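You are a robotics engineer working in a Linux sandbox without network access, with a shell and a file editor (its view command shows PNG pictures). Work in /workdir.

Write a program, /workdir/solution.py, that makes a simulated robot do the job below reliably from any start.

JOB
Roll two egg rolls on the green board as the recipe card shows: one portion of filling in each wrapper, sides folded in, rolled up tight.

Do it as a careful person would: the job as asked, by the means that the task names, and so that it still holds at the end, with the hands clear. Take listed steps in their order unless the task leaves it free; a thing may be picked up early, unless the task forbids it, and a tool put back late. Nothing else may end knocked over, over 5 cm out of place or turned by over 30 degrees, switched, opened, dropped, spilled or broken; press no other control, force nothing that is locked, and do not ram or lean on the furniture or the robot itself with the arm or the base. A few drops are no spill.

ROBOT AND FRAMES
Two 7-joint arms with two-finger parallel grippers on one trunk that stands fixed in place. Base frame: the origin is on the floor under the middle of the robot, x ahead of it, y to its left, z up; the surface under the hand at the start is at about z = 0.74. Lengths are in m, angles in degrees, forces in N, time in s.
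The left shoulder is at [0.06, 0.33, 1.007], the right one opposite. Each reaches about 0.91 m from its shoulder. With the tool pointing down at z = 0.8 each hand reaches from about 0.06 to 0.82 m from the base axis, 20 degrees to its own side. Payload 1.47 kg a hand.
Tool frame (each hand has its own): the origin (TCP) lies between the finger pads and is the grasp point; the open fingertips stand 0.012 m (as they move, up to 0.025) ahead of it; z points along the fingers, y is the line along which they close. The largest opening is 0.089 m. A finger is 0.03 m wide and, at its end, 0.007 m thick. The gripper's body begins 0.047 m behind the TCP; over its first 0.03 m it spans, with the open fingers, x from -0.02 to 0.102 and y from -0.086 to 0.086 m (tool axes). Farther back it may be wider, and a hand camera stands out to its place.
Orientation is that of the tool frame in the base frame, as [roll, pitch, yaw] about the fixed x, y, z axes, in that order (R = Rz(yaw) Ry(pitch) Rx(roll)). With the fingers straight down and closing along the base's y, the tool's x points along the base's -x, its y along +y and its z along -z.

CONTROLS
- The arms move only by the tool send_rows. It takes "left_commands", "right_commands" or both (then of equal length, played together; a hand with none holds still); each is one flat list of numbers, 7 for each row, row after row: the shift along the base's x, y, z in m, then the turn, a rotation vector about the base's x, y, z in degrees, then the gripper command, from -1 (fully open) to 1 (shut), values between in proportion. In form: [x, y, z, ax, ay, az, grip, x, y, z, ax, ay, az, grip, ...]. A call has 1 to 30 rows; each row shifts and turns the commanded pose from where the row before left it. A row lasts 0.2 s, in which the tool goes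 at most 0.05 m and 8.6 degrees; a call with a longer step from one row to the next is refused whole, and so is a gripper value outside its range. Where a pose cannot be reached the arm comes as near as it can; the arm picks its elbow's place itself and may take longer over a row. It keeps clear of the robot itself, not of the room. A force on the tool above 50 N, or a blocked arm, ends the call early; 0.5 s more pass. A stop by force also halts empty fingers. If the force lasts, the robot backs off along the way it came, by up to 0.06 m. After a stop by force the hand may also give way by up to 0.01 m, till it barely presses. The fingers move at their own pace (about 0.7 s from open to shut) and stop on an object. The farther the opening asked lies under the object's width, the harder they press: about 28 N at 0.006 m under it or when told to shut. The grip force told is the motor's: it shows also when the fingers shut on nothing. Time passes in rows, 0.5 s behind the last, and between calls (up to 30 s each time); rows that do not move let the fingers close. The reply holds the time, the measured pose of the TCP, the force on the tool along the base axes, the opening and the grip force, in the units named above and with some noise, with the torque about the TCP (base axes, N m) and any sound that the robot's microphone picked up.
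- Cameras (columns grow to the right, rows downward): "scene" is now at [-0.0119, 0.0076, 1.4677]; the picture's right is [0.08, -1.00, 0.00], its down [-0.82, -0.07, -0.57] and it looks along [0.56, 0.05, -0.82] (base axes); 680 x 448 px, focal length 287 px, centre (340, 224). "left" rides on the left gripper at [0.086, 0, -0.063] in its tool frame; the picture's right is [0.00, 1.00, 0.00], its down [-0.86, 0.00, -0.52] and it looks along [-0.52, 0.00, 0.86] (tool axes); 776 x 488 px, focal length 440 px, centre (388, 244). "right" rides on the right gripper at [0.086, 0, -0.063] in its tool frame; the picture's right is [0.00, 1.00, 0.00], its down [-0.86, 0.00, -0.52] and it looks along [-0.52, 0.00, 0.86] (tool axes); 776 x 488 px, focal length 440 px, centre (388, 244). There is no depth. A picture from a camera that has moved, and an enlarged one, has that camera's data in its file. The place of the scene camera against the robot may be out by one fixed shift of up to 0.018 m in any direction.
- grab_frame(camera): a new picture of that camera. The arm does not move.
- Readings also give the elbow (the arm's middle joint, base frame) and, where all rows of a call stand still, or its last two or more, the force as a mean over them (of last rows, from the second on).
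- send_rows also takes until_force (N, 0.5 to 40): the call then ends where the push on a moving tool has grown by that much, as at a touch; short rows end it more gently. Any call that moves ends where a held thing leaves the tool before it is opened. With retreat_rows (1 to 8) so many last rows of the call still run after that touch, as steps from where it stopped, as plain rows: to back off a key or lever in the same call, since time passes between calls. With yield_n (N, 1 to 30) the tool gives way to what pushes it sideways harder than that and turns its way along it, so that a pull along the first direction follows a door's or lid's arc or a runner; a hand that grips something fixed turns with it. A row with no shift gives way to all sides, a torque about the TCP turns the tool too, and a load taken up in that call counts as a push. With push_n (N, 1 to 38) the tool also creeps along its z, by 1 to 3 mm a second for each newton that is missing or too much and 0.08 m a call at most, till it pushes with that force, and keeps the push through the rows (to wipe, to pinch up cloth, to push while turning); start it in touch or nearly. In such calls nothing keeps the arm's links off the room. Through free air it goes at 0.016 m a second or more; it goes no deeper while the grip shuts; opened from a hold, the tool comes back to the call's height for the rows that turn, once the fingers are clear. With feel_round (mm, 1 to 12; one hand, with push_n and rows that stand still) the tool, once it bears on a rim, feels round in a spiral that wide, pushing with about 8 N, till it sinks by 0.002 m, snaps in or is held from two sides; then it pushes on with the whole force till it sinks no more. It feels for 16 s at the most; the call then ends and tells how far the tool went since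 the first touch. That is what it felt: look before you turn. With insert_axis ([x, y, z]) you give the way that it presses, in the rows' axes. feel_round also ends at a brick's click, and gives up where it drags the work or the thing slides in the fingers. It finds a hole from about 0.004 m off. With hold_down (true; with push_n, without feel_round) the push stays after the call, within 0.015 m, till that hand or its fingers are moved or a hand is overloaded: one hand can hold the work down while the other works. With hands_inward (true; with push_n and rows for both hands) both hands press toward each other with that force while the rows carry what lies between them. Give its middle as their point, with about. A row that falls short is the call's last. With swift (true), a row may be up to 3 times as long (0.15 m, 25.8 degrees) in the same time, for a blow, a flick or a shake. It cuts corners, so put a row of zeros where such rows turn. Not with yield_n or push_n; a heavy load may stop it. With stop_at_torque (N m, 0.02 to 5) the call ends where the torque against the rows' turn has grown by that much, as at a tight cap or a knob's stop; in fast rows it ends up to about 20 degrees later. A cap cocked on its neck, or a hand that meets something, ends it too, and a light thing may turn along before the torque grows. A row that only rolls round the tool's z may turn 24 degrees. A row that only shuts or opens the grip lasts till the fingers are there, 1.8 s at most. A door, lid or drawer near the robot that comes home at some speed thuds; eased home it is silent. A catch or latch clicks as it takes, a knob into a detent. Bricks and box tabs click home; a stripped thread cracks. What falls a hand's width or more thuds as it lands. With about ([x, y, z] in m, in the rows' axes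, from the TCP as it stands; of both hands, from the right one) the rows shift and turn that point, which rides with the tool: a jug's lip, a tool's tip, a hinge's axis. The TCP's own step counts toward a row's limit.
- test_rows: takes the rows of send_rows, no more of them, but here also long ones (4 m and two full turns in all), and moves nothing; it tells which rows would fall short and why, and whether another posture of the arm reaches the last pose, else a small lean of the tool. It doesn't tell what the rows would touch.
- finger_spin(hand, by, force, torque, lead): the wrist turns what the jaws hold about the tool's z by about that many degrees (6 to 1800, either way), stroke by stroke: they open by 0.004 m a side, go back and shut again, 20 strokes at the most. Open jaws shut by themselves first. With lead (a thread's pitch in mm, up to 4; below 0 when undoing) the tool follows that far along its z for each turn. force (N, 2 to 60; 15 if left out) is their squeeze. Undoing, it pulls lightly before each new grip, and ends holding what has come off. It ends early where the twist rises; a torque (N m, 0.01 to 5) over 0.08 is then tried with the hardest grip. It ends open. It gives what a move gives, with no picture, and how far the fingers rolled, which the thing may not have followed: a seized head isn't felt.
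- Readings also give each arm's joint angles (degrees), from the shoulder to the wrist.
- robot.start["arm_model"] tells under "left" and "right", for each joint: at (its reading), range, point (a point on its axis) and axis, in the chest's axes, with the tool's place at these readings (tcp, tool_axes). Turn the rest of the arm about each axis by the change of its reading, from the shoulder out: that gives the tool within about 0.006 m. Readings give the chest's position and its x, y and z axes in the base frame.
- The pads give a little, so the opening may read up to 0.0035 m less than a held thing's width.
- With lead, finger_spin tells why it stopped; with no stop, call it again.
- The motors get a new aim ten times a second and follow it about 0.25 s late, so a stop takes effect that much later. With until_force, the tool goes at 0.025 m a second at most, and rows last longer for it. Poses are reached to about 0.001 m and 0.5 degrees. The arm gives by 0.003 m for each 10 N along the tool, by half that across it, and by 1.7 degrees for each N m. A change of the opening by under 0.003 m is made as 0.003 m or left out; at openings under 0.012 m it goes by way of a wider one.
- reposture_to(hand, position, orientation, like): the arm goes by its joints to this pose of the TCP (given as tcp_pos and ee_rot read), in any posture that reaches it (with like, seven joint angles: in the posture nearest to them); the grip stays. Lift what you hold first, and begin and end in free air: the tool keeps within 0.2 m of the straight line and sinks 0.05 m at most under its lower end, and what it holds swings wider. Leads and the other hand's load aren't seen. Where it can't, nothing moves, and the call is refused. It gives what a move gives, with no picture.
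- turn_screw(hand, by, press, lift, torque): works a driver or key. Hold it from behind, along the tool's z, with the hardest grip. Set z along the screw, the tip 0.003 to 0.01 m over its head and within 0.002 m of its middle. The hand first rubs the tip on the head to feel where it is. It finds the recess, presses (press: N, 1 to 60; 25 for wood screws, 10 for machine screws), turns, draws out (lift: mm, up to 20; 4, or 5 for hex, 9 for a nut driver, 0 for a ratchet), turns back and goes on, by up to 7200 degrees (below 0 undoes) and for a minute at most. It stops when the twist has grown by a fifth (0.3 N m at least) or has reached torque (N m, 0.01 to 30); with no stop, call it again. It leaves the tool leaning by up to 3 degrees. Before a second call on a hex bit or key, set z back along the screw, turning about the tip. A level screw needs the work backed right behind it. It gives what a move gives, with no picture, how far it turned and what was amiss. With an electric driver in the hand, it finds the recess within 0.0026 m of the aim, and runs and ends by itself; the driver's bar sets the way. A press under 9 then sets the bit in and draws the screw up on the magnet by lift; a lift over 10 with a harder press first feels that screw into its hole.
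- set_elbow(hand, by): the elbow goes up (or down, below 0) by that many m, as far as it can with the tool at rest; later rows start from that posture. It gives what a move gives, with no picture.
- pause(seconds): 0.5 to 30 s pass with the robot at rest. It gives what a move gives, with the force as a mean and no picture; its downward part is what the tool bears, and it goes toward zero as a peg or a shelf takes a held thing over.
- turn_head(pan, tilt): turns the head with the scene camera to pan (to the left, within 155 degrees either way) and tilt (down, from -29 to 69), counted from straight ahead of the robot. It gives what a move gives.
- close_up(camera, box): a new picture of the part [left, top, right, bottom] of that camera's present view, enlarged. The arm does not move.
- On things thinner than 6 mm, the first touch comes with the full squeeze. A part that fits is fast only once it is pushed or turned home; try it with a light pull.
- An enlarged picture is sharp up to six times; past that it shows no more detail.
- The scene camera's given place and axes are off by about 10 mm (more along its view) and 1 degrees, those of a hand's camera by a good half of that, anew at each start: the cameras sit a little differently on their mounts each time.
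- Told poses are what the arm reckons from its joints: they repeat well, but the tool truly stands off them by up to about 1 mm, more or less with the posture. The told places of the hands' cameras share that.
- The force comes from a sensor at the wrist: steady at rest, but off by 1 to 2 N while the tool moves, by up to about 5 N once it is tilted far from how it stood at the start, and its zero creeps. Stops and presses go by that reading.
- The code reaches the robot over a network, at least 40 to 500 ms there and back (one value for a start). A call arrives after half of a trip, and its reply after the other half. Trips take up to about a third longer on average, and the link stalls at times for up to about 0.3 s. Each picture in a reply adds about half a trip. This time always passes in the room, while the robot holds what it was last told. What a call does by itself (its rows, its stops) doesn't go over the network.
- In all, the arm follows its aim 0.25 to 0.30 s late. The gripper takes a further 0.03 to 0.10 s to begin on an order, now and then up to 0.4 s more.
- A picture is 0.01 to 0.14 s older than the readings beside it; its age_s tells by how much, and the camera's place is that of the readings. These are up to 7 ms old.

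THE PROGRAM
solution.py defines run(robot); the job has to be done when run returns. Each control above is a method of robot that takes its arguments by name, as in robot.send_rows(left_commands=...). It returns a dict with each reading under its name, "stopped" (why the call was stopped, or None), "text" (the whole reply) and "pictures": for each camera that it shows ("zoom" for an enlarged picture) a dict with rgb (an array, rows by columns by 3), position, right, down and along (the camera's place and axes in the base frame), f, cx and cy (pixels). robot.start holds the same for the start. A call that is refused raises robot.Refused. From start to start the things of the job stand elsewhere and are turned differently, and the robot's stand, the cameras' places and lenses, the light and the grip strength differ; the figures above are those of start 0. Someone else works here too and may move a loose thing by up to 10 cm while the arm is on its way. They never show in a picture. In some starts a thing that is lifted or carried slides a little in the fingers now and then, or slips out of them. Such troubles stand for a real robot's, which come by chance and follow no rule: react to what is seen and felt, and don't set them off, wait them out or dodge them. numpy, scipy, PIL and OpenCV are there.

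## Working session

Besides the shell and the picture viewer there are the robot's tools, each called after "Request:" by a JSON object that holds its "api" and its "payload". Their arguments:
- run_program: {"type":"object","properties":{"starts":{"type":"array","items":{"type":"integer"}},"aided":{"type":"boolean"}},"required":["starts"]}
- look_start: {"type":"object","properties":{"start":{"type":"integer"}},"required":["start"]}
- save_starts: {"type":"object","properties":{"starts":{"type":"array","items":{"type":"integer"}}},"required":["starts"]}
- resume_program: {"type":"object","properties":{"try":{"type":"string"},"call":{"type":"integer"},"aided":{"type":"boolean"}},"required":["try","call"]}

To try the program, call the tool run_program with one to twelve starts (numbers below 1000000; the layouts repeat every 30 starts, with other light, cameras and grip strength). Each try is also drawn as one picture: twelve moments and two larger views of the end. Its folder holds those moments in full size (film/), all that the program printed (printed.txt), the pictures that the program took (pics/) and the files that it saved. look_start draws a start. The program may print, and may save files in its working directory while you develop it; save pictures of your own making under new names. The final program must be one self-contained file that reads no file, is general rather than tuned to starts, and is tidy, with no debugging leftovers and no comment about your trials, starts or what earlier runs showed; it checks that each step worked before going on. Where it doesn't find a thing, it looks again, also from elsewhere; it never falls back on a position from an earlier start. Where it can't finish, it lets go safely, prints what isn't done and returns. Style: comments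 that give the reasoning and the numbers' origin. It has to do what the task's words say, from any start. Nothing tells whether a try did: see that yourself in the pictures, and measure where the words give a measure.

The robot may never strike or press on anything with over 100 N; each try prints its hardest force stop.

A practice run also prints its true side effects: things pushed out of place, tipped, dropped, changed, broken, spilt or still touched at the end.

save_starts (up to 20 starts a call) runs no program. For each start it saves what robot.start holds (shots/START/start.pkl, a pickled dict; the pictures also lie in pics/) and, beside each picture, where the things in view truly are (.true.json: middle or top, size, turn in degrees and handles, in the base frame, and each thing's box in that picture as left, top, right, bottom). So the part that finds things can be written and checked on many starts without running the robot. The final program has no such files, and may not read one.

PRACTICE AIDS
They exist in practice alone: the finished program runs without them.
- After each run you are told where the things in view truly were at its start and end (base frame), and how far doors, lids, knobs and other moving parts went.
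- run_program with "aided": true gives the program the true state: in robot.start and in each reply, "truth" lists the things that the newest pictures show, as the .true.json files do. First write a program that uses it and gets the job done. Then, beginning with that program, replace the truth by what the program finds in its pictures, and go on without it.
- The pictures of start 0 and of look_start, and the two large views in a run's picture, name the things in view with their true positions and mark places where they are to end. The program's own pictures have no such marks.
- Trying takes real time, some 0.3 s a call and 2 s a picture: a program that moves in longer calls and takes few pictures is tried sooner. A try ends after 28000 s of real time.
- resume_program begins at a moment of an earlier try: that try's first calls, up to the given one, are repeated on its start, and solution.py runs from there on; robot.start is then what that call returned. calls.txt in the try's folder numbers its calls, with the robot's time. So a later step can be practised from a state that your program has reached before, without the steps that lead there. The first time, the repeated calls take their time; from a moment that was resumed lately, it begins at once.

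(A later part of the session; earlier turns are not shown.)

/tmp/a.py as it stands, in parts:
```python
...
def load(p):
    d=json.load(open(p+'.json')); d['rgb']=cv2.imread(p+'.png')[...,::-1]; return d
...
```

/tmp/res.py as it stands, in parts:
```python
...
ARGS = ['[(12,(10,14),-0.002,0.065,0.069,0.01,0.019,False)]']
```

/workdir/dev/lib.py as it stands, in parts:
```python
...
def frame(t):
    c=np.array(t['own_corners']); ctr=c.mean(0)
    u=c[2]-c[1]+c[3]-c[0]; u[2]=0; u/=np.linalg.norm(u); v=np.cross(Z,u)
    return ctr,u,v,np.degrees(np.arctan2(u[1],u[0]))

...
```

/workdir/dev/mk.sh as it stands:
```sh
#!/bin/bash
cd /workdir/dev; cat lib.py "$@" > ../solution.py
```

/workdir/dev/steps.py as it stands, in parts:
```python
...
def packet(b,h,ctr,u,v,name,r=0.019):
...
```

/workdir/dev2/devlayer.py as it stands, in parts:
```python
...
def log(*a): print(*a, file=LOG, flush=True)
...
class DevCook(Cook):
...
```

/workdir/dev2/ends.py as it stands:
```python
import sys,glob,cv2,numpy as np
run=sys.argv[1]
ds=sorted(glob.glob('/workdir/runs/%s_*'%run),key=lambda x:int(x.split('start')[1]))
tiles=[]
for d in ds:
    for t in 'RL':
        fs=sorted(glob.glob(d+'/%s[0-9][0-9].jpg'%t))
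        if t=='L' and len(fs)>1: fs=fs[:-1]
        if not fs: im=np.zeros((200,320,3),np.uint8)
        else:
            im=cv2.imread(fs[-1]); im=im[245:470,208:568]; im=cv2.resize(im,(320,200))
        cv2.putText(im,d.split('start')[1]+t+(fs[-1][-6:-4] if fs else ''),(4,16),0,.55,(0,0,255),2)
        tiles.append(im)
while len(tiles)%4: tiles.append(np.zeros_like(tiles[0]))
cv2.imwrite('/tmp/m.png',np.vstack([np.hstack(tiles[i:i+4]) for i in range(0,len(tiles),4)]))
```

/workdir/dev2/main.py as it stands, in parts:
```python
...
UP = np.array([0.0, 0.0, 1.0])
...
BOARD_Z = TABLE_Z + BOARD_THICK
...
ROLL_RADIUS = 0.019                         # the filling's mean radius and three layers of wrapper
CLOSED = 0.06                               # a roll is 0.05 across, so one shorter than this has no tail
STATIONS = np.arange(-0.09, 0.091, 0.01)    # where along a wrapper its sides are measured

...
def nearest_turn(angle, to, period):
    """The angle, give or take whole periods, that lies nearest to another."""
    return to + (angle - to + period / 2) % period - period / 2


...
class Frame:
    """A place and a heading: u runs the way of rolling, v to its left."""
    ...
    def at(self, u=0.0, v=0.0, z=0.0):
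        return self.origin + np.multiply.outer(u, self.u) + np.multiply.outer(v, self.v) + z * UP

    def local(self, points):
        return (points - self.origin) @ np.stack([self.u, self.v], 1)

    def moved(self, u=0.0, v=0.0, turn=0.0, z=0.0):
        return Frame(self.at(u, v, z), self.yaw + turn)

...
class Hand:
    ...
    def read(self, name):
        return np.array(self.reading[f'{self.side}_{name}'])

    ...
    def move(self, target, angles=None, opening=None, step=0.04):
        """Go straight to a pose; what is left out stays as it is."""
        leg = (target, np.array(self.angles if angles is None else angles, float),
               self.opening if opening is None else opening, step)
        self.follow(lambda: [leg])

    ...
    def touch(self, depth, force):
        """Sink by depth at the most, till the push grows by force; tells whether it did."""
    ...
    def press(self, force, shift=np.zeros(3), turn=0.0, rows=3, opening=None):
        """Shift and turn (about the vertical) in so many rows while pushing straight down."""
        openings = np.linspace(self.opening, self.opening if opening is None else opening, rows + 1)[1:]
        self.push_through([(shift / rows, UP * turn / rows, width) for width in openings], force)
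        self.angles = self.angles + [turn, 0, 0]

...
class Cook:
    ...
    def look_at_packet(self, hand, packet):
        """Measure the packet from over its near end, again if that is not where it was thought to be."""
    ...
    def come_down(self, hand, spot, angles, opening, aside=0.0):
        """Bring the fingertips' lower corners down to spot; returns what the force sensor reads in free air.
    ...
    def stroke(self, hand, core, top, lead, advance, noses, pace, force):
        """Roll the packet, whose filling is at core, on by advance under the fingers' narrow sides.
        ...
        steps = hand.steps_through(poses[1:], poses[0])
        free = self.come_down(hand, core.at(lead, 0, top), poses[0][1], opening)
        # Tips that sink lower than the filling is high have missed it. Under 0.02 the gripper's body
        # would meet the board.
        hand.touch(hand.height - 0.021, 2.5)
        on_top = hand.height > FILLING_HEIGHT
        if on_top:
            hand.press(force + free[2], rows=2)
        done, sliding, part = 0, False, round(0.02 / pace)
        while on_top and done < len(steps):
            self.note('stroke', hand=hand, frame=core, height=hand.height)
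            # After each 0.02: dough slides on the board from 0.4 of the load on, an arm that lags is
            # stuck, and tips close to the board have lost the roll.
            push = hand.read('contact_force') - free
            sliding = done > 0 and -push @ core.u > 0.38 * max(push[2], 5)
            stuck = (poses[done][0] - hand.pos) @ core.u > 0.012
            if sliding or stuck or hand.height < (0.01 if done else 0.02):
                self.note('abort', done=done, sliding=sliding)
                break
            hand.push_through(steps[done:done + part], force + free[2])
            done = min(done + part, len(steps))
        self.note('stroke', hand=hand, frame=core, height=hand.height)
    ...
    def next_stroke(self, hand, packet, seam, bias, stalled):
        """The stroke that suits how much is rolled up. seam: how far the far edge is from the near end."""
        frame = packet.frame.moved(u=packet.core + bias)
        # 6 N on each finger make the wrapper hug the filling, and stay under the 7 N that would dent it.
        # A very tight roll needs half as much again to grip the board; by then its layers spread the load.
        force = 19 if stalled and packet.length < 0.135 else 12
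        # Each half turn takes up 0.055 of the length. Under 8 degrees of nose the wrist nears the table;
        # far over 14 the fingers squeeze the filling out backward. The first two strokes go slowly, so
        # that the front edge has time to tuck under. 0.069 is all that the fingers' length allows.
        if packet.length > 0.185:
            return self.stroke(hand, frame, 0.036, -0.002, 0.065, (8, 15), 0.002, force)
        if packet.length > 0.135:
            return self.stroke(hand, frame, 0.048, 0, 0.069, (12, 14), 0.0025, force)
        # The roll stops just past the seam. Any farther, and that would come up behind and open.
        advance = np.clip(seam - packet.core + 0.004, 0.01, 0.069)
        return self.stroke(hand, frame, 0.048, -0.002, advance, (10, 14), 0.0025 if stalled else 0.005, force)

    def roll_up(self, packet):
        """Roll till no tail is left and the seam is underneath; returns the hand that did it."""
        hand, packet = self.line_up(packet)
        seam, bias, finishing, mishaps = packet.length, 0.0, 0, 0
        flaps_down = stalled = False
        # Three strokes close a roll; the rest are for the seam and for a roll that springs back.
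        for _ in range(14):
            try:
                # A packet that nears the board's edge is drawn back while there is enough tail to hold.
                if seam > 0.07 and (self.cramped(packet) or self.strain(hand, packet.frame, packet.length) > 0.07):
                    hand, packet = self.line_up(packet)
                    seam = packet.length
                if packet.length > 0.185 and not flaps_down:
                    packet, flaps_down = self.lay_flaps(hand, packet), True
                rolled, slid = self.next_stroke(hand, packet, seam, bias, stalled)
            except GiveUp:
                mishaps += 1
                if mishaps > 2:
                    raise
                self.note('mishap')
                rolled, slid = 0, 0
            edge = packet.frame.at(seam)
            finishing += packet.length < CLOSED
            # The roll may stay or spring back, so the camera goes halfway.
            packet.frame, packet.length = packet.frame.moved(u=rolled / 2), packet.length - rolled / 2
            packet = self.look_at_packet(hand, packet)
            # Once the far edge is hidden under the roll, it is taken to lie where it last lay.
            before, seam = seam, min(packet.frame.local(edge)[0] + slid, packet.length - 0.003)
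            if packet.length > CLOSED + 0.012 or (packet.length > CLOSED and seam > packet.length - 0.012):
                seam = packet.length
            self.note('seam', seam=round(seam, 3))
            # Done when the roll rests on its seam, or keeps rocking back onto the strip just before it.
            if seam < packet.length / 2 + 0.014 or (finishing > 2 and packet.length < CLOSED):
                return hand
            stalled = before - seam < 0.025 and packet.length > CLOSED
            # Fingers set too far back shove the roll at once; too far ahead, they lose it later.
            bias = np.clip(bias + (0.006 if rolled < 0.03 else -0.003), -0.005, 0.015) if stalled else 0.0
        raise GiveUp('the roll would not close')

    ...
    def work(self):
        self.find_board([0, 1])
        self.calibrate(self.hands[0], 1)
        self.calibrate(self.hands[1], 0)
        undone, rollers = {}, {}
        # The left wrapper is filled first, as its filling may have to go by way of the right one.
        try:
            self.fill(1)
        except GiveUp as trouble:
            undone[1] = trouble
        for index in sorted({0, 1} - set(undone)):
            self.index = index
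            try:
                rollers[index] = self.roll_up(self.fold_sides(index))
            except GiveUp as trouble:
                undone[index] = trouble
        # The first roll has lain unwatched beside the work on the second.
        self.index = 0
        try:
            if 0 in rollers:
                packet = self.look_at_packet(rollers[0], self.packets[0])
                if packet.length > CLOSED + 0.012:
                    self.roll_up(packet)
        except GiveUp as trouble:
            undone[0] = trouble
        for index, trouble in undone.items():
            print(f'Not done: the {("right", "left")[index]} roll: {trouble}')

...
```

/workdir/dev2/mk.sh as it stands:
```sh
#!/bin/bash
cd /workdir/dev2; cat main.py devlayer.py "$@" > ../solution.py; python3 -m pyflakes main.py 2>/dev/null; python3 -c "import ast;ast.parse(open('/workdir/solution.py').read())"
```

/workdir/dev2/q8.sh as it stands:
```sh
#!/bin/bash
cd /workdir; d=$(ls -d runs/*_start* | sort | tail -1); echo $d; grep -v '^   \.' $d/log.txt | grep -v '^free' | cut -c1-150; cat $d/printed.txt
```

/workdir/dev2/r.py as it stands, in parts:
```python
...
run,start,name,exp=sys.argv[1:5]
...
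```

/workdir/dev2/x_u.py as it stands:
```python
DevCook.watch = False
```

```bash
cd /workdir/dev2; cp main.py main_v10.py; python3 - <<'E'
s=open('main.py').read()
def rep(a,b):
    global s
    assert s.count(a)==1,(s.count(a),a)
    s=s.replace(a,b)
rep("""CLOSED = 0.06                               # a roll is 0.05 across, so one shorter than this has no tail
""","""CLOSED = 0.063                              # a roll is 0.05 to 0.06 across, so what is longer has a tail
""")
rep("""        done, sliding, part = 0, False, round(0.02 / pace)
""","""        done, sliding, part = 0, False, max(round(0.02 / pace), 4)
""")
rep("""            # After each 0.02: dough slides on the board from 0.4 of the load on, an arm that lags is
            # stuck, and tips close to the board have lost the roll.
""","""            # After each part: dough slides on the board from 0.4 of the load on, an arm that lags is
            # stuck, and tips close to the board have lost the roll.
""")
rep("""        advance = np.clip(seam - packet.core + 0.004, 0.01, 0.069)
        return self.stroke(hand, frame, 0.048, -0.002, advance, (10, 14), 0.0025 if stalled else 0.005, force)
""","""        advance = np.clip(seam - packet.core + 0.004, 0.01, 0.069)
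        # A tight roll (a short one) has the filling's flat sides. Taken slowly, it creeps along the board
        # instead of tipping over its edge, so it is taken briskly and with no halt till it is over.
        brisk = stalled or CLOSED < packet.length < 0.096
        return self.stroke(hand, frame, 0.048, -0.002, advance, (10, 14), 0.01 if brisk else 0.005, force)
""")
rep("""                if seam > 0.07 and (self.cramped""","""                if seam > CLOSED and (self.cramped""")
rep("""            before, seam = seam, min(packet.frame.local(edge)[0] + slid, packet.length - 0.003)
            if packet.length > CLOSED + 0.012 or (packet.length > CLOSED and seam > packet.length - 0.012):
                seam = packet.length
""","""            before, seam = seam, packet.length
            if packet.length < CLOSED:
                seam = min(max(packet.frame.local(edge)[0] + slid, before - 0.066), packet.length - 0.003)
""")
rep("""            # Once the far edge is hidden under the roll, it is taken to lie where it last lay.
""","""            # Once the far edge is hidden under the roll, it is taken to lie where it last lay. It may have
            # slid unfelt, but a stroke takes up no more than 0.066.
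""")
rep("""                if packet.length > CLOSED + 0.012:
                    self.roll_up(packet)""","""                if packet.length > CLOSED:
                    self.roll_up(packet)""")
open('main.py','w').write(s)
E
cat > e9.py <<'E'
DevCook.check_board = lambda s, v: None
def experiment(s, h, p):
    s.watch = False
    b = [t for t in s.robot.start['truth'] + s.robot.truth if 'board' in t['name']][0]
    s.board = Frame(np.r_[b['centre'][:2], BOARD_Z], nearest_turn(b['yaw'] + 90, 0, 180))
    s.index = int(ARGS[0])
    real = s.line_up; first = [1]
    s.line_up = lambda packet: (h, packet) if first and first.pop() else real(packet)
    s.roll_up(p)
DevCook.clear = lambda s: None
E
python3 r.py 099 250 R06 e9.py 0
```

```text
try 099_start250 call 146
```

Request:
{"api": "resume_program", "payload": {"try": "099_start250", "call": 146, "aided": true}}

```text
start 250: the program ran to its end; ended at 397 s after 59 calls; force stops 0; side effects: none; picture: runs/104_start250/film.png
truly, at the start (base frame, m): square wrapper middle [0.398, 0.272, 0.753], its own corners [[0.299, 0.388, 0.753], [0.283, 0.173, 0.753], [0.497, 0.156, 0.753], [0.514, 0.371, 0.753]], 100% lying open; square wrapper middle [0.379, 0.023, 0.753], its own corners [[0.28, 0.138, 0.753], [0.263, -0.076, 0.753], [0.477, -0.093, 0.753], [0.494, 0.122, 0.753]], 100% lying open; pork filling portion middle [0.452, -0.261, 0.756], turned -84.0 degrees; pork filling portion middle [0.522, -0.254, 0.756], turned -84.0 degrees; square filling dish middle [0.487, -0.257, 0.746], turned -84.0 degrees; green rolling board middle [0.388, 0.147, 0.746], turned -94.0 degrees; recipe card middle [0.693, 0.191, 0.873], turned -86.0 degrees; mini egg roll middle [0.46, -0.51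, 0.757], turned 0.0 degrees; mini egg roll middle [0.46, -0.562, 0.757], turned 0.0 degrees; mini egg roll middle [0.34, -0.51, 0.757], turned 0.0 degrees; mini egg roll middle [0.34, -0.562, 0.757], turned 0.0 degrees
truly, at the end (base frame, m): square wrapper middle [0.398, 0.272, 0.753], its own corners [[0.299, 0.388, 0.753], [0.283, 0.173, 0.753], [0.497, 0.156, 0.753], [0.514, 0.371, 0.753]], 100% lying open; square wrapper middle [0.464, -0.031, 0.772], its own corners [[0.481, 0.003, 0.789], [0.476, -0.066, 0.785], [0.482, -0.037, 0.755], [0.481, -0.031, 0.754]], 12% lying open; pork filling portion middle [0.317, 0.278, 0.765], turned -93.0 degrees; green rolling board middle [0.388, 0.147, 0.746], turned -94.0 degrees; mini egg roll middle [0.34, -0.51, 0.757], turned 0.0 degrees; mini egg roll middle [0.34, -0.562, 0.757], turned 0.0 degrees; square filling dish middle [0.487, -0.257, 0.746], turned -84.0 degrees; mini egg roll middle [0.34, -0.614, 0.757], turned 0.0 degrees; mini egg roll middle [0.34, -0.666, 0.757], turned 0.0 degrees; small baking sheet middle [0.4, -0.588, 0.745], turned -90.0 degrees; mini egg roll middle [0.46, -0.51, 0.757], turned 0.0 degrees; mini egg roll middle [0.46, -0.562, 0.757], turned 0.0 degrees; mini egg roll middle [0.46, -0.614, 0.757], turned 0.0 degrees; mini egg roll middle [0.46, -0.666, 0.757], turned 0.0 degrees; recipe card middle [0.693, 0.191, 0.873], turned -86.0 degrees; rack leg middle [0.33, -0.8, 0.783], turned -90.0 degrees
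```

```bash
/workdir/dev2/q8.sh
```

```text
runs/104_start250
== R
packet #1 R01 at [0.066, 0.007] yaw -5.1 L 0.090 W 0.120 tail -0.001 | core [0.022, -0.003] skew 0 tilt 2 | far [0.089, -0.001] top 0.036 open 0.22 ea
stroke #6 tcp -0.017 z 0.0317 F -0.1 1.1 10.3 contact 0.002 (0.019) side -0.005
stroke #7 tcp 0.057 z 0.0305 F -5.1 -0.5 13.3 contact 0.049 (-0.009) side -0.005
abort #7 done=4 sliding=True
stroke #7 tcp 0.057 z 0.0305 F -5.1 -0.5 13.3 contact 0.049 (-0.009) side -0.005
packet #11 R02 at [0.03, -0.172] yaw -5.1 L 0.088 W 0.121 tail -0.001 | core [0.023, -0.002] skew -1 tilt 5 | far [0.087, -0.001] top 0.036 open 0.22 
seam #11 seam=0.088
lane #11 left near [-0.008, -0.17] turn 0 strain 0.000
mishap #24 
packet #35 R03 at [0.031, -0.172] yaw -5.1 L 0.088 W 0.120 tail -0.001 | core [0.023, -0.002] skew -1 tilt 5 | far [0.086, -0.001] top 0.036 open 0.22
seam #35 seam=0.088
lane #35 left near [-0.008, -0.17] turn 0 strain 0.000
packet #48 R04 at [-0.007, -0.17] yaw -4.0 L 0.088 W 0.121 tail -0.001 | core [0.023, -0.003] skew -1 tilt 5 | far [0.087, -0.001] top 0.036 open 0.22
stroke #53 tcp -0.017 z 0.0311 F 0.4 1.3 14.7 contact -0.009 (0.007) side 0.001
stroke #54 tcp 0.056 z 0.0289 F -7.1 -0.5 19.3 contact 0.036 (-0.020) side 0.003
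stroke #55 tcp 0.117 z 0.0225 F -0.7 -2.8 12.1 contact 0.065 (-0.053) side 0.001
packet #59 R05 at [0.069, -0.168] yaw -8.8 L 0.053 W 0.124 tail -0.002 | core [0.02, -0.005] skew 2 tilt 137 | far [0.037, -0.003] top 0.044 open 0.12
seam #59 seam=0.022
```

```bash
cd /workdir; awk '/lane #11/,/packet #48/' runs/104_start250/log.txt | cut -c1-200; grep -c mishap runs/099_*/log.txt runs/089_*/log.txt | grep -v ':0'
```

```text
lane #11 left near [-0.008, -0.17] turn 0 strain 0.000
   .12 t=307.0 l n=5 - p=[0.3493, 0.0, 0.9502] F=[1.3, 0.1, -0.5] w=0.0888 g=0.1  
   .13 t=309.8 l n=10 - p=[0.3506, -0.0004, 0.9506] F=[0.3, 0.0, -0.5] w=0.0888 g=0.1  
   .14 t=313.6 l n=16 - p=[0.2688, 0.531, 1.02] F=[0.0, 0.2, -0.4] w=0.0888 g=0.1  
   .15 t=319.4 r n=30 - p=[0.367, -0.3022, 0.9352] F=[0.3, -0.4, -0.1] w=0.0788 g=0.1  
   .16 t=320.2 r n=23 - p=[0.367, -0.3024, 0.9353] F=[-0.2, -0.2, 0.2] w=0.076 g=0.1  
   .17 t=321.0 r n=30 - p=[0.3678, -0.3023, 0.9345] F=[0.3, -0.3, 0.3] w=0.0699 g=0.3  
   .18 t=321.9 r n=1 - p=[0.3675, -0.3024, 0.9189] F=[-0.3, -0.4, 0.2] w=0.0699 g=0.1  
   .19 t=322.7 r n=30 - p=[0.3683, -0.3026, 0.9177] F=[-0.1, -0.3, 0.4] w=0.0699 g=0.1  
   .20 t=323.5 r n=1 - p=[0.3683, -0.3028, 0.9023] F=[0.2, -0.4, 0.0] w=0.0699 g=0.0  
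   .21 t=324.3 r n=30 - p=[0.3692, -0.3027, 0.901] F=[0.1, -0.3, 0.0] w=0.0699 g=0.0  
   .22 t=325.1 r n=1 - p=[0.3696, -0.3028, 0.8857] F=[0.1, -0.1, 0.4] w=0.0699 g=0.0  
   .23 t=326.0 r n=30 - p=[0.3692, -0.303, 0.8843] F=[-0.5, -0.6, 0.2] w=0.0699 g=0.0  
   .24 t=326.8 r n=1 - p=[0.3702, -0.3026, 0.8687] F=[0.3, -0.3, 0.3] w=0.0699 g=0.2  
mishap #24 
   .25 t=328.2 r n=30 - p=[0.3697, -0.3051, 0.9106] F=[0.1, -0.2, 0.4] w=0.0699 g=0.0  
   .26 t=329.2 r n=1 - p=[0.3697, -0.305, 0.9106] F=[-0.2, -0.1, 0.3] w=0.0888 g=0.2  
   .27 t=330.1 r n=28 - p=[0.3689, -0.3075, 0.9106] F=[-0.1, 0.0, 0.1] w=0.0888 g=0.0  
   .28 t=330.9 r n=28 - p=[0.3693, -0.3095, 0.911] F=[-0.1, -0.4, 0.3] w=0.0888 g=0.0  
   .29 t=331.7 r n=27 - p=[0.3685, -0.3117, 0.9119] F=[-0.1, -0.3, 0.2] w=0.0888 g=0.0  
   .30 t=332.5 r n=27 - p=[0.3671, -0.3182, 0.9135] F=[0.1, 0.3, 0.0] w=0.0888 g=0.0  
   .32 t=341.7 l n=16 - p=[0.35, -0.0001, 0.9503] F=[0.0, 0.0, -0.5] w=0.0888 g=0.0  
   .34 t=345.9 l n=5 - p=[0.411, -0.0337, 0.8926] F=[0.5, -0.3, 0.0] w=0.0888 g=0.2  
packet #35 R03 at [0.031, -0.172] yaw -5.1 L 0.088 W 0.120 tail -0.001 | core [0.023, -0.002] skew -1 tilt 5 | far [0.086, -0.001] top 0.036 open 0.22 ears [[-0.02, 0.039, 0.015], [-0.019, -0.034, 0.0
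seam #35 seam=0.088
lane #35 left near [-0.008, -0.17] turn 0 strain 0.000
   .36 t=347.7 l n=5 - p=[0.3497, -0.0002, 0.9494] F=[1.1, -0.2, -0.5] w=0.0888 g=0.1  
   .37 t=350.4 l n=10 - p=[0.35, -0.0001, 0.9506] F=[0.0, 0.1, -0.2] w=0.0888 g=0.0  
   .38 t=354.2 l n=16 - p=[0.2697, 0.5304, 1.0205] F=[-0.2, -0.3, -0.3] w=0.0888 g=0.0  
   .39 t=358.6 r n=19 - p=[0.4835, -0.0334, 0.7887] F=[0.4, -0.3, 0.3] w=0.0712 g=0.0  
   .40 t=361.1 r n=11 U p=[0.483, -0.0332, 0.7749] F=[0.0, -0.5, 0.0] w=0.0703 g=0.1 stopped in row 10 (right hand): the force on the tool change 
   .41 t=363.0 r n=3 P p=[0.4838, -0.0329, 0.7741] F=[-0.5, -0.9, 4.5] w=0.0699 g=0.9  
   .42 t=365.0 r n=7 P p=[0.4454, -0.0272, 0.7741] F=[1.5, -0.6, 2.6] w=0.0699 g=0.5  
   .43 t=366.4 r n=4 - p=[0.4444, -0.0272, 0.8025] F=[0.0, 0.0, 0.6] w=0.0695 g=0.0  
   .44 t=371.2 r n=21 - p=[0.2691, -0.5301, 1.021] F=[0.4, -0.5, 0.6] w=0.0888 g=0.0  
   .45 t=375.1 l n=16 - p=[0.3491, -0.0007, 0.9497] F=[0.1, -0.4, -0.3] w=0.0888 g=0.0  
   .47 t=379.4 l n=6 - p=[0.3734, -0.0288, 0.8917] F=[0.7, -0.1, -0.3] w=0.0888 g=0.0  
packet #48 R04 at [-0.007, -0.17] yaw -4.0 L 0.088 W 0.121 tail -0.001 | core [0.023, -0.003] skew -1 tilt 5 | far [0.087, -0.001] top 0.036 open 0.22 ears [[-0.019, 0.04, 0.015], [-0.02, -0.033, 0.02
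```

```bash
cd /workdir/dev2; cat > e10.py <<'E'
DevCook.check_board = lambda s, v: None
def experiment(s, h, p):
    s.watch = False
    for force, pace in eval(ARGS[0]):
        log([t for t in s.robot.truth if 'pork' in t['name']])
        rolled, _ = s.stroke(h, p.frame.moved(u=p.core), 0.048, -0.002, np.clip(p.length - p.core + 0.004, 0.01, 0.069), (10, 14), pace, force)
        p.frame, p.length = p.frame.moved(u=rolled / 2), p.length - rolled / 2
        p = s.look_at_packet(h, p)
    log([t for t in s.robot.truth if 'pork' in t['name']])
    if len(ARGS) > 1:
        free = s.come_down(h, p.frame.at(0.03, 0, 0.05), (p.frame.yaw, -80, 0), 0.065)
        h.touch(0.03, 2.5)
        for f in (20, 30, 36, 36):
            h.press(f, rows=8)
        h.move(h.pos + 0.016 * UP, step=0.002)
        p = s.look_at_packet(h, p)
        log([t for t in s.robot.truth if 'pork' in t['name']])
DevCook.clear = lambda s: None
E
python3 r.py 099 250 R06 e10.py "[(19,0.01)]" 1
```

```text
try 099_start250 call 146
```

Request:
{"api": "resume_program", "payload": {"try": "099_start250", "call": 146, "aided": true}}

```text
start 250: the program ran to its end; ended at 332 s after 25 calls; force stops 0; side effects: none; picture: runs/105_start250/film.png
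truly, at the start (base frame, m): square wrapper middle [0.398, 0.272, 0.753], its own corners [[0.299, 0.388, 0.753], [0.283, 0.173, 0.753], [0.497, 0.156, 0.753], [0.514, 0.371, 0.753]], 100% lying open; square wrapper middle [0.379, 0.023, 0.753], its own corners [[0.28, 0.138, 0.753], [0.263, -0.076, 0.753], [0.477, -0.093, 0.753], [0.494, 0.122, 0.753]], 100% lying open; pork filling portion middle [0.452, -0.261, 0.756], turned -84.0 degrees; pork filling portion middle [0.522, -0.254, 0.756], turned -84.0 degrees; square filling dish middle [0.487, -0.257, 0.746], turned -84.0 degrees; green rolling board middle [0.388, 0.147, 0.746], turned -94.0 degrees; recipe card middle [0.693, 0.191, 0.873], turned -86.0 degrees; mini egg roll middle [0.46, -0.51, 0.757], turned 0.0 degrees; mini egg roll middle [0.46, -0.562, 0.757], turned 0.0 degrees; mini egg roll middle [0.34, -0.51, 0.757], turned 0.0 degrees; mini egg roll middle [0.34, -0.562, 0.757], turned 0.0 degrees
truly, at the end (base frame, m): square wrapper middle [0.398, 0.272, 0.753], its own corners [[0.299, 0.388, 0.753], [0.283, 0.173, 0.753], [0.497, 0.156, 0.753], [0.514, 0.371, 0.753]], 100% lying open; square wrapper middle [0.454, -0.03, 0.77], its own corners [[0.477, 0.006, 0.773], [0.472, -0.063, 0.771], [0.464, -0.033, 0.755], [0.461, -0.028, 0.754]], 13% lying open; pork filling portion middle [0.317, 0.278, 0.765], turned -93.0 degrees; green rolling board middle [0.388, 0.147, 0.746], turned -94.0 degrees; square filling dish middle [0.487, -0.257, 0.746], turned -84.0 degrees; mini egg roll middle [0.34, -0.51, 0.757], turned 0.0 degrees; mini egg roll middle [0.34, -0.562, 0.757], turned 0.0 degrees; mini egg roll middle [0.34, -0.614, 0.757], turned 0.0 degrees; mini egg roll middle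 [0.34, -0.666, 0.757], turned 0.0 degrees; small baking sheet middle [0.4, -0.588, 0.745], turned -90.0 degrees; mini egg roll middle [0.46, -0.51, 0.757], turned 0.0 degrees; mini egg roll middle [0.46, -0.562, 0.757], turned 0.0 degrees; mini egg roll middle [0.46, -0.614, 0.757], turned 0.0 degrees; recipe card middle [0.693, 0.191, 0.873], turned -86.0 degrees; mini egg roll middle [0.46, -0.666, 0.757], turned 0.0 degrees; rack leg middle [0.33, -0.8, 0.783], turned -90.0 degrees
```

```bash
cd /workdir; cat runs/105_start250/log.txt | cut -c1-700
```

```text
== R
packet #1 R01 at [0.066, 0.007] yaw -5.1 L 0.090 W 0.120 tail -0.001 | far [0.089, -0.0] top 0.036 open 0.22
[{'name': 'pork filling portion', 'centre': [0.317, 0.278, 0.765], 'size': [0.095, 0.029, 0.023], 'yaw': -93.0, 'tilt': 0, 'foot_top_z': [0.754, 0.777]}]
   .2 t=291.4 l n=7 - p=[0.3821, -0.0222, 0.8367] F=[1.4, -0.4, -0.2] w=0.0888 g=0.1  
   .3 t=292.6 l n=3 - p=[0.3822, -0.0223, 0.8369] F=[1.2, -0.3, -0.4] w=0.0888 g=0.1  
free #3 left q [70.0, 22.0, 4.0, 142.0, -109.0, 75.0, 164.0] E [0.11, 0.18, 1.26]
   .4 t=294.1 l n=4 - p=[0.3742, -0.0225, 0.818] F=[1.4, -0.3, -0.3] w=0.0649 g=0.0  
   .5 t=296.6 l n=14 U p=[0.3743, -0.0224, 0.8033] F=[1.1, 0.0, 1.7] w=0.0649 g=0.6 stopped in row 10 (left hand): the force on the tool changed 
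   .6 t=297.7 l n=2 P p=[0.3754, -0.0227, 0.8013] F=[1.3, 1.6, 14.4] w=0.0651 g=1.0  
stroke #6 tcp -0.017 z 0.0314 F -0.1 1.9 14.8 contact -0.003 (0.015) side 0.002
   .7 t=299.1 l n=4 P p=[0.4563, -0.0338, 0.8034] F=[2.8, -1.2, 22.2] w=0.0655 g=1.9  
stroke #7 tcp 0.064 z 0.0327 F 1.7 -0.8 22.6 contact 0.045 (-0.019) side 0.013
   .8 t=300.3 l n=3 P p=[0.5125, -0.0369, 0.7933] F=[-0.2, 0.8, 14.6] w=0.0649 g=0.0  
stroke #8 tcp 0.121 z 0.0219 F -1.5 1.0 15.0 contact 0.067 (-0.053) side -0.003
   .9 t=302.7 l n=9 - p=[0.5108, -0.0341, 0.8015] F=[1.0, -0.3, -0.5] w=0.0649 g=0.0  
   .10 t=304.4 l n=5 - p=[0.5121, -0.0375, 0.8097] F=[1.3, -0.3, -0.7] w=0.0649 g=0.1  
   .11 t=306.8 l n=9 - p=[0.4078, -0.0314, 0.8918] F=[0.5, -0.1, 0.0] w=0.0888 g=0.0  
packet #12 R02 at [0.129, 0.005] yaw -3.8 L 0.055 W 0.118 tail -0.001 | far [0.032, 0.001] top 0.039 open 0.13
[{'name': 'pork filling portion', 'centre': [0.317, 0.278, 0.765], 'size': [0.095, 0.029, 0.023], 'yaw': -93.0, 'tilt': 0, 'foot_top_z': [0.754, 0.777]}]
   .13 t=309.0 l n=7 - p=[0.4526, -0.0296, 0.837] F=[1.1, -0.1, -0.3] w=0.0888 g=0.1  
   .14 t=310.3 l n=3 - p=[0.4527, -0.0295, 0.8371] F=[1.1, -0.3, -0.4] w=0.0888 g=0.0  
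free #14 left q [62.0, 25.0, 0.0, 135.0, -116.0, 70.0, 162.0] E [0.14, 0.18, 1.25]
   .15 t=311.7 l n=4 - p=[0.4446, -0.0295, 0.8198] F=[1.2, -0.4, -0.1] w=0.0651 g=0.1  
   .16 t=314.3 l n=16 U p=[0.4456, -0.0296, 0.8059] F=[1.5, -0.5, 1.6] w=0.0651 g=0.1 stopped in row 10 (left hand): the force on the tool changed 
   .17 t=316.5 l n=8 P p=[0.4509, -0.0301, 0.8019] F=[4.3, 2.0, 20.5] w=0.0651 g=0.2  
   .18 t=318.8 l n=8 P p=[0.4526, -0.0305, 0.8014] F=[4.1, 3.3, 29.9] w=0.0655 g=0.3  
   .19 t=321.0 l n=8 P p=[0.4533, -0.0308, 0.8009] F=[3.7, 4.4, 36.0] w=0.0655 g=2.0  
   .20 t=323.2 l n=8 P p=[0.4533, -0.0309, 0.8009] F=[3.5, 4.3, 36.1] w=0.0655 g=1.4  
   .21 t=325.6 l n=9 - p=[0.4481, -0.0303, 0.8039] F=[4.0, 0.7, 10.9] w=0.0651 g=0.1  
   .22 t=327.9 l n=8 - p=[0.4499, -0.0296, 0.8102] F=[0.9, 0.0, -0.5] w=0.0651 g=0.1  
   .23 t=329.3 l n=4 - p=[0.4529, -0.0316, 0.8174] F=[1.1, -0.1, -0.8] w=0.0651 g=0.0  
   .24 t=331.7 l n=9 - p=[0.437, -0.0346, 0.8918] F=[0.7, -0.4, -0.3] w=0.0888 g=0.1  
packet #25 R03 at [0.129, 0.005] yaw -3.8 L 0.054 W 0.119 tail -0.001 | far [0.031, 0.0] top 0.039 open 0.13
[{'name': 'pork filling portion', 'centre': [0.317, 0.278, 0.765], 'size': [0.095, 0.029, 0.023], 'yaw': -93.0, 'tilt': 0, 'foot_top_z': [0.754, 0.777]}]
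```

```bash
cd /workdir/dev2; python3 - <<'E'
s=open('main.py').read()
def rep(a,b):
    global s
    assert s.count(a)==1,(s.count(a),a)
    s=s.replace(a,b)
rep("""        # 6 N on each finger make the wrapper hug the filling, and stay under the 7 N that would dent it.
        # A very tight roll needs half as much again to grip the board; by then its layers spread the load.
        force = 19 if stalled and packet.length < 0.135 else 12
""","""        # 6 N on each finger make the wrapper hug the filling, and stay under the 7 N that would dent it.
        force = 12
""")
rep("""        # A tight roll (a short one) has the filling's flat sides. Taken slowly, it creeps along the board
        # instead of tipping over its edge, so it is taken briskly and with no halt till it is over.
        brisk = stalled or CLOSED < packet.length < 0.096
        return self.stroke(hand, frame, 0.048, -0.002, advance, (10, 14), 0.01 if brisk else 0.005, force)
""","""        # A tight roll, which is a short one, has the filling's flat sides. Taken slowly and lightly it creeps
        # along the board instead of tipping over its edge. By now the layers spread a greater load.
        if CLOSED < packet.length < 0.096:
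            return self.stroke(hand, frame, 0.048, -0.002, advance, (10, 14), 0.01, 24 if stalled else 19)
        return self.stroke(hand, frame, 0.048, -0.002, advance, (10, 14), 0.005, force)
""")
open('main.py','w').write(s)
E
python3 undef.py main.py; ./mk.sh x_u.py; python3 ends.py 099
```

```text
undefined set()
attrs set()
unused {'_', 'run', '__init__'}
```

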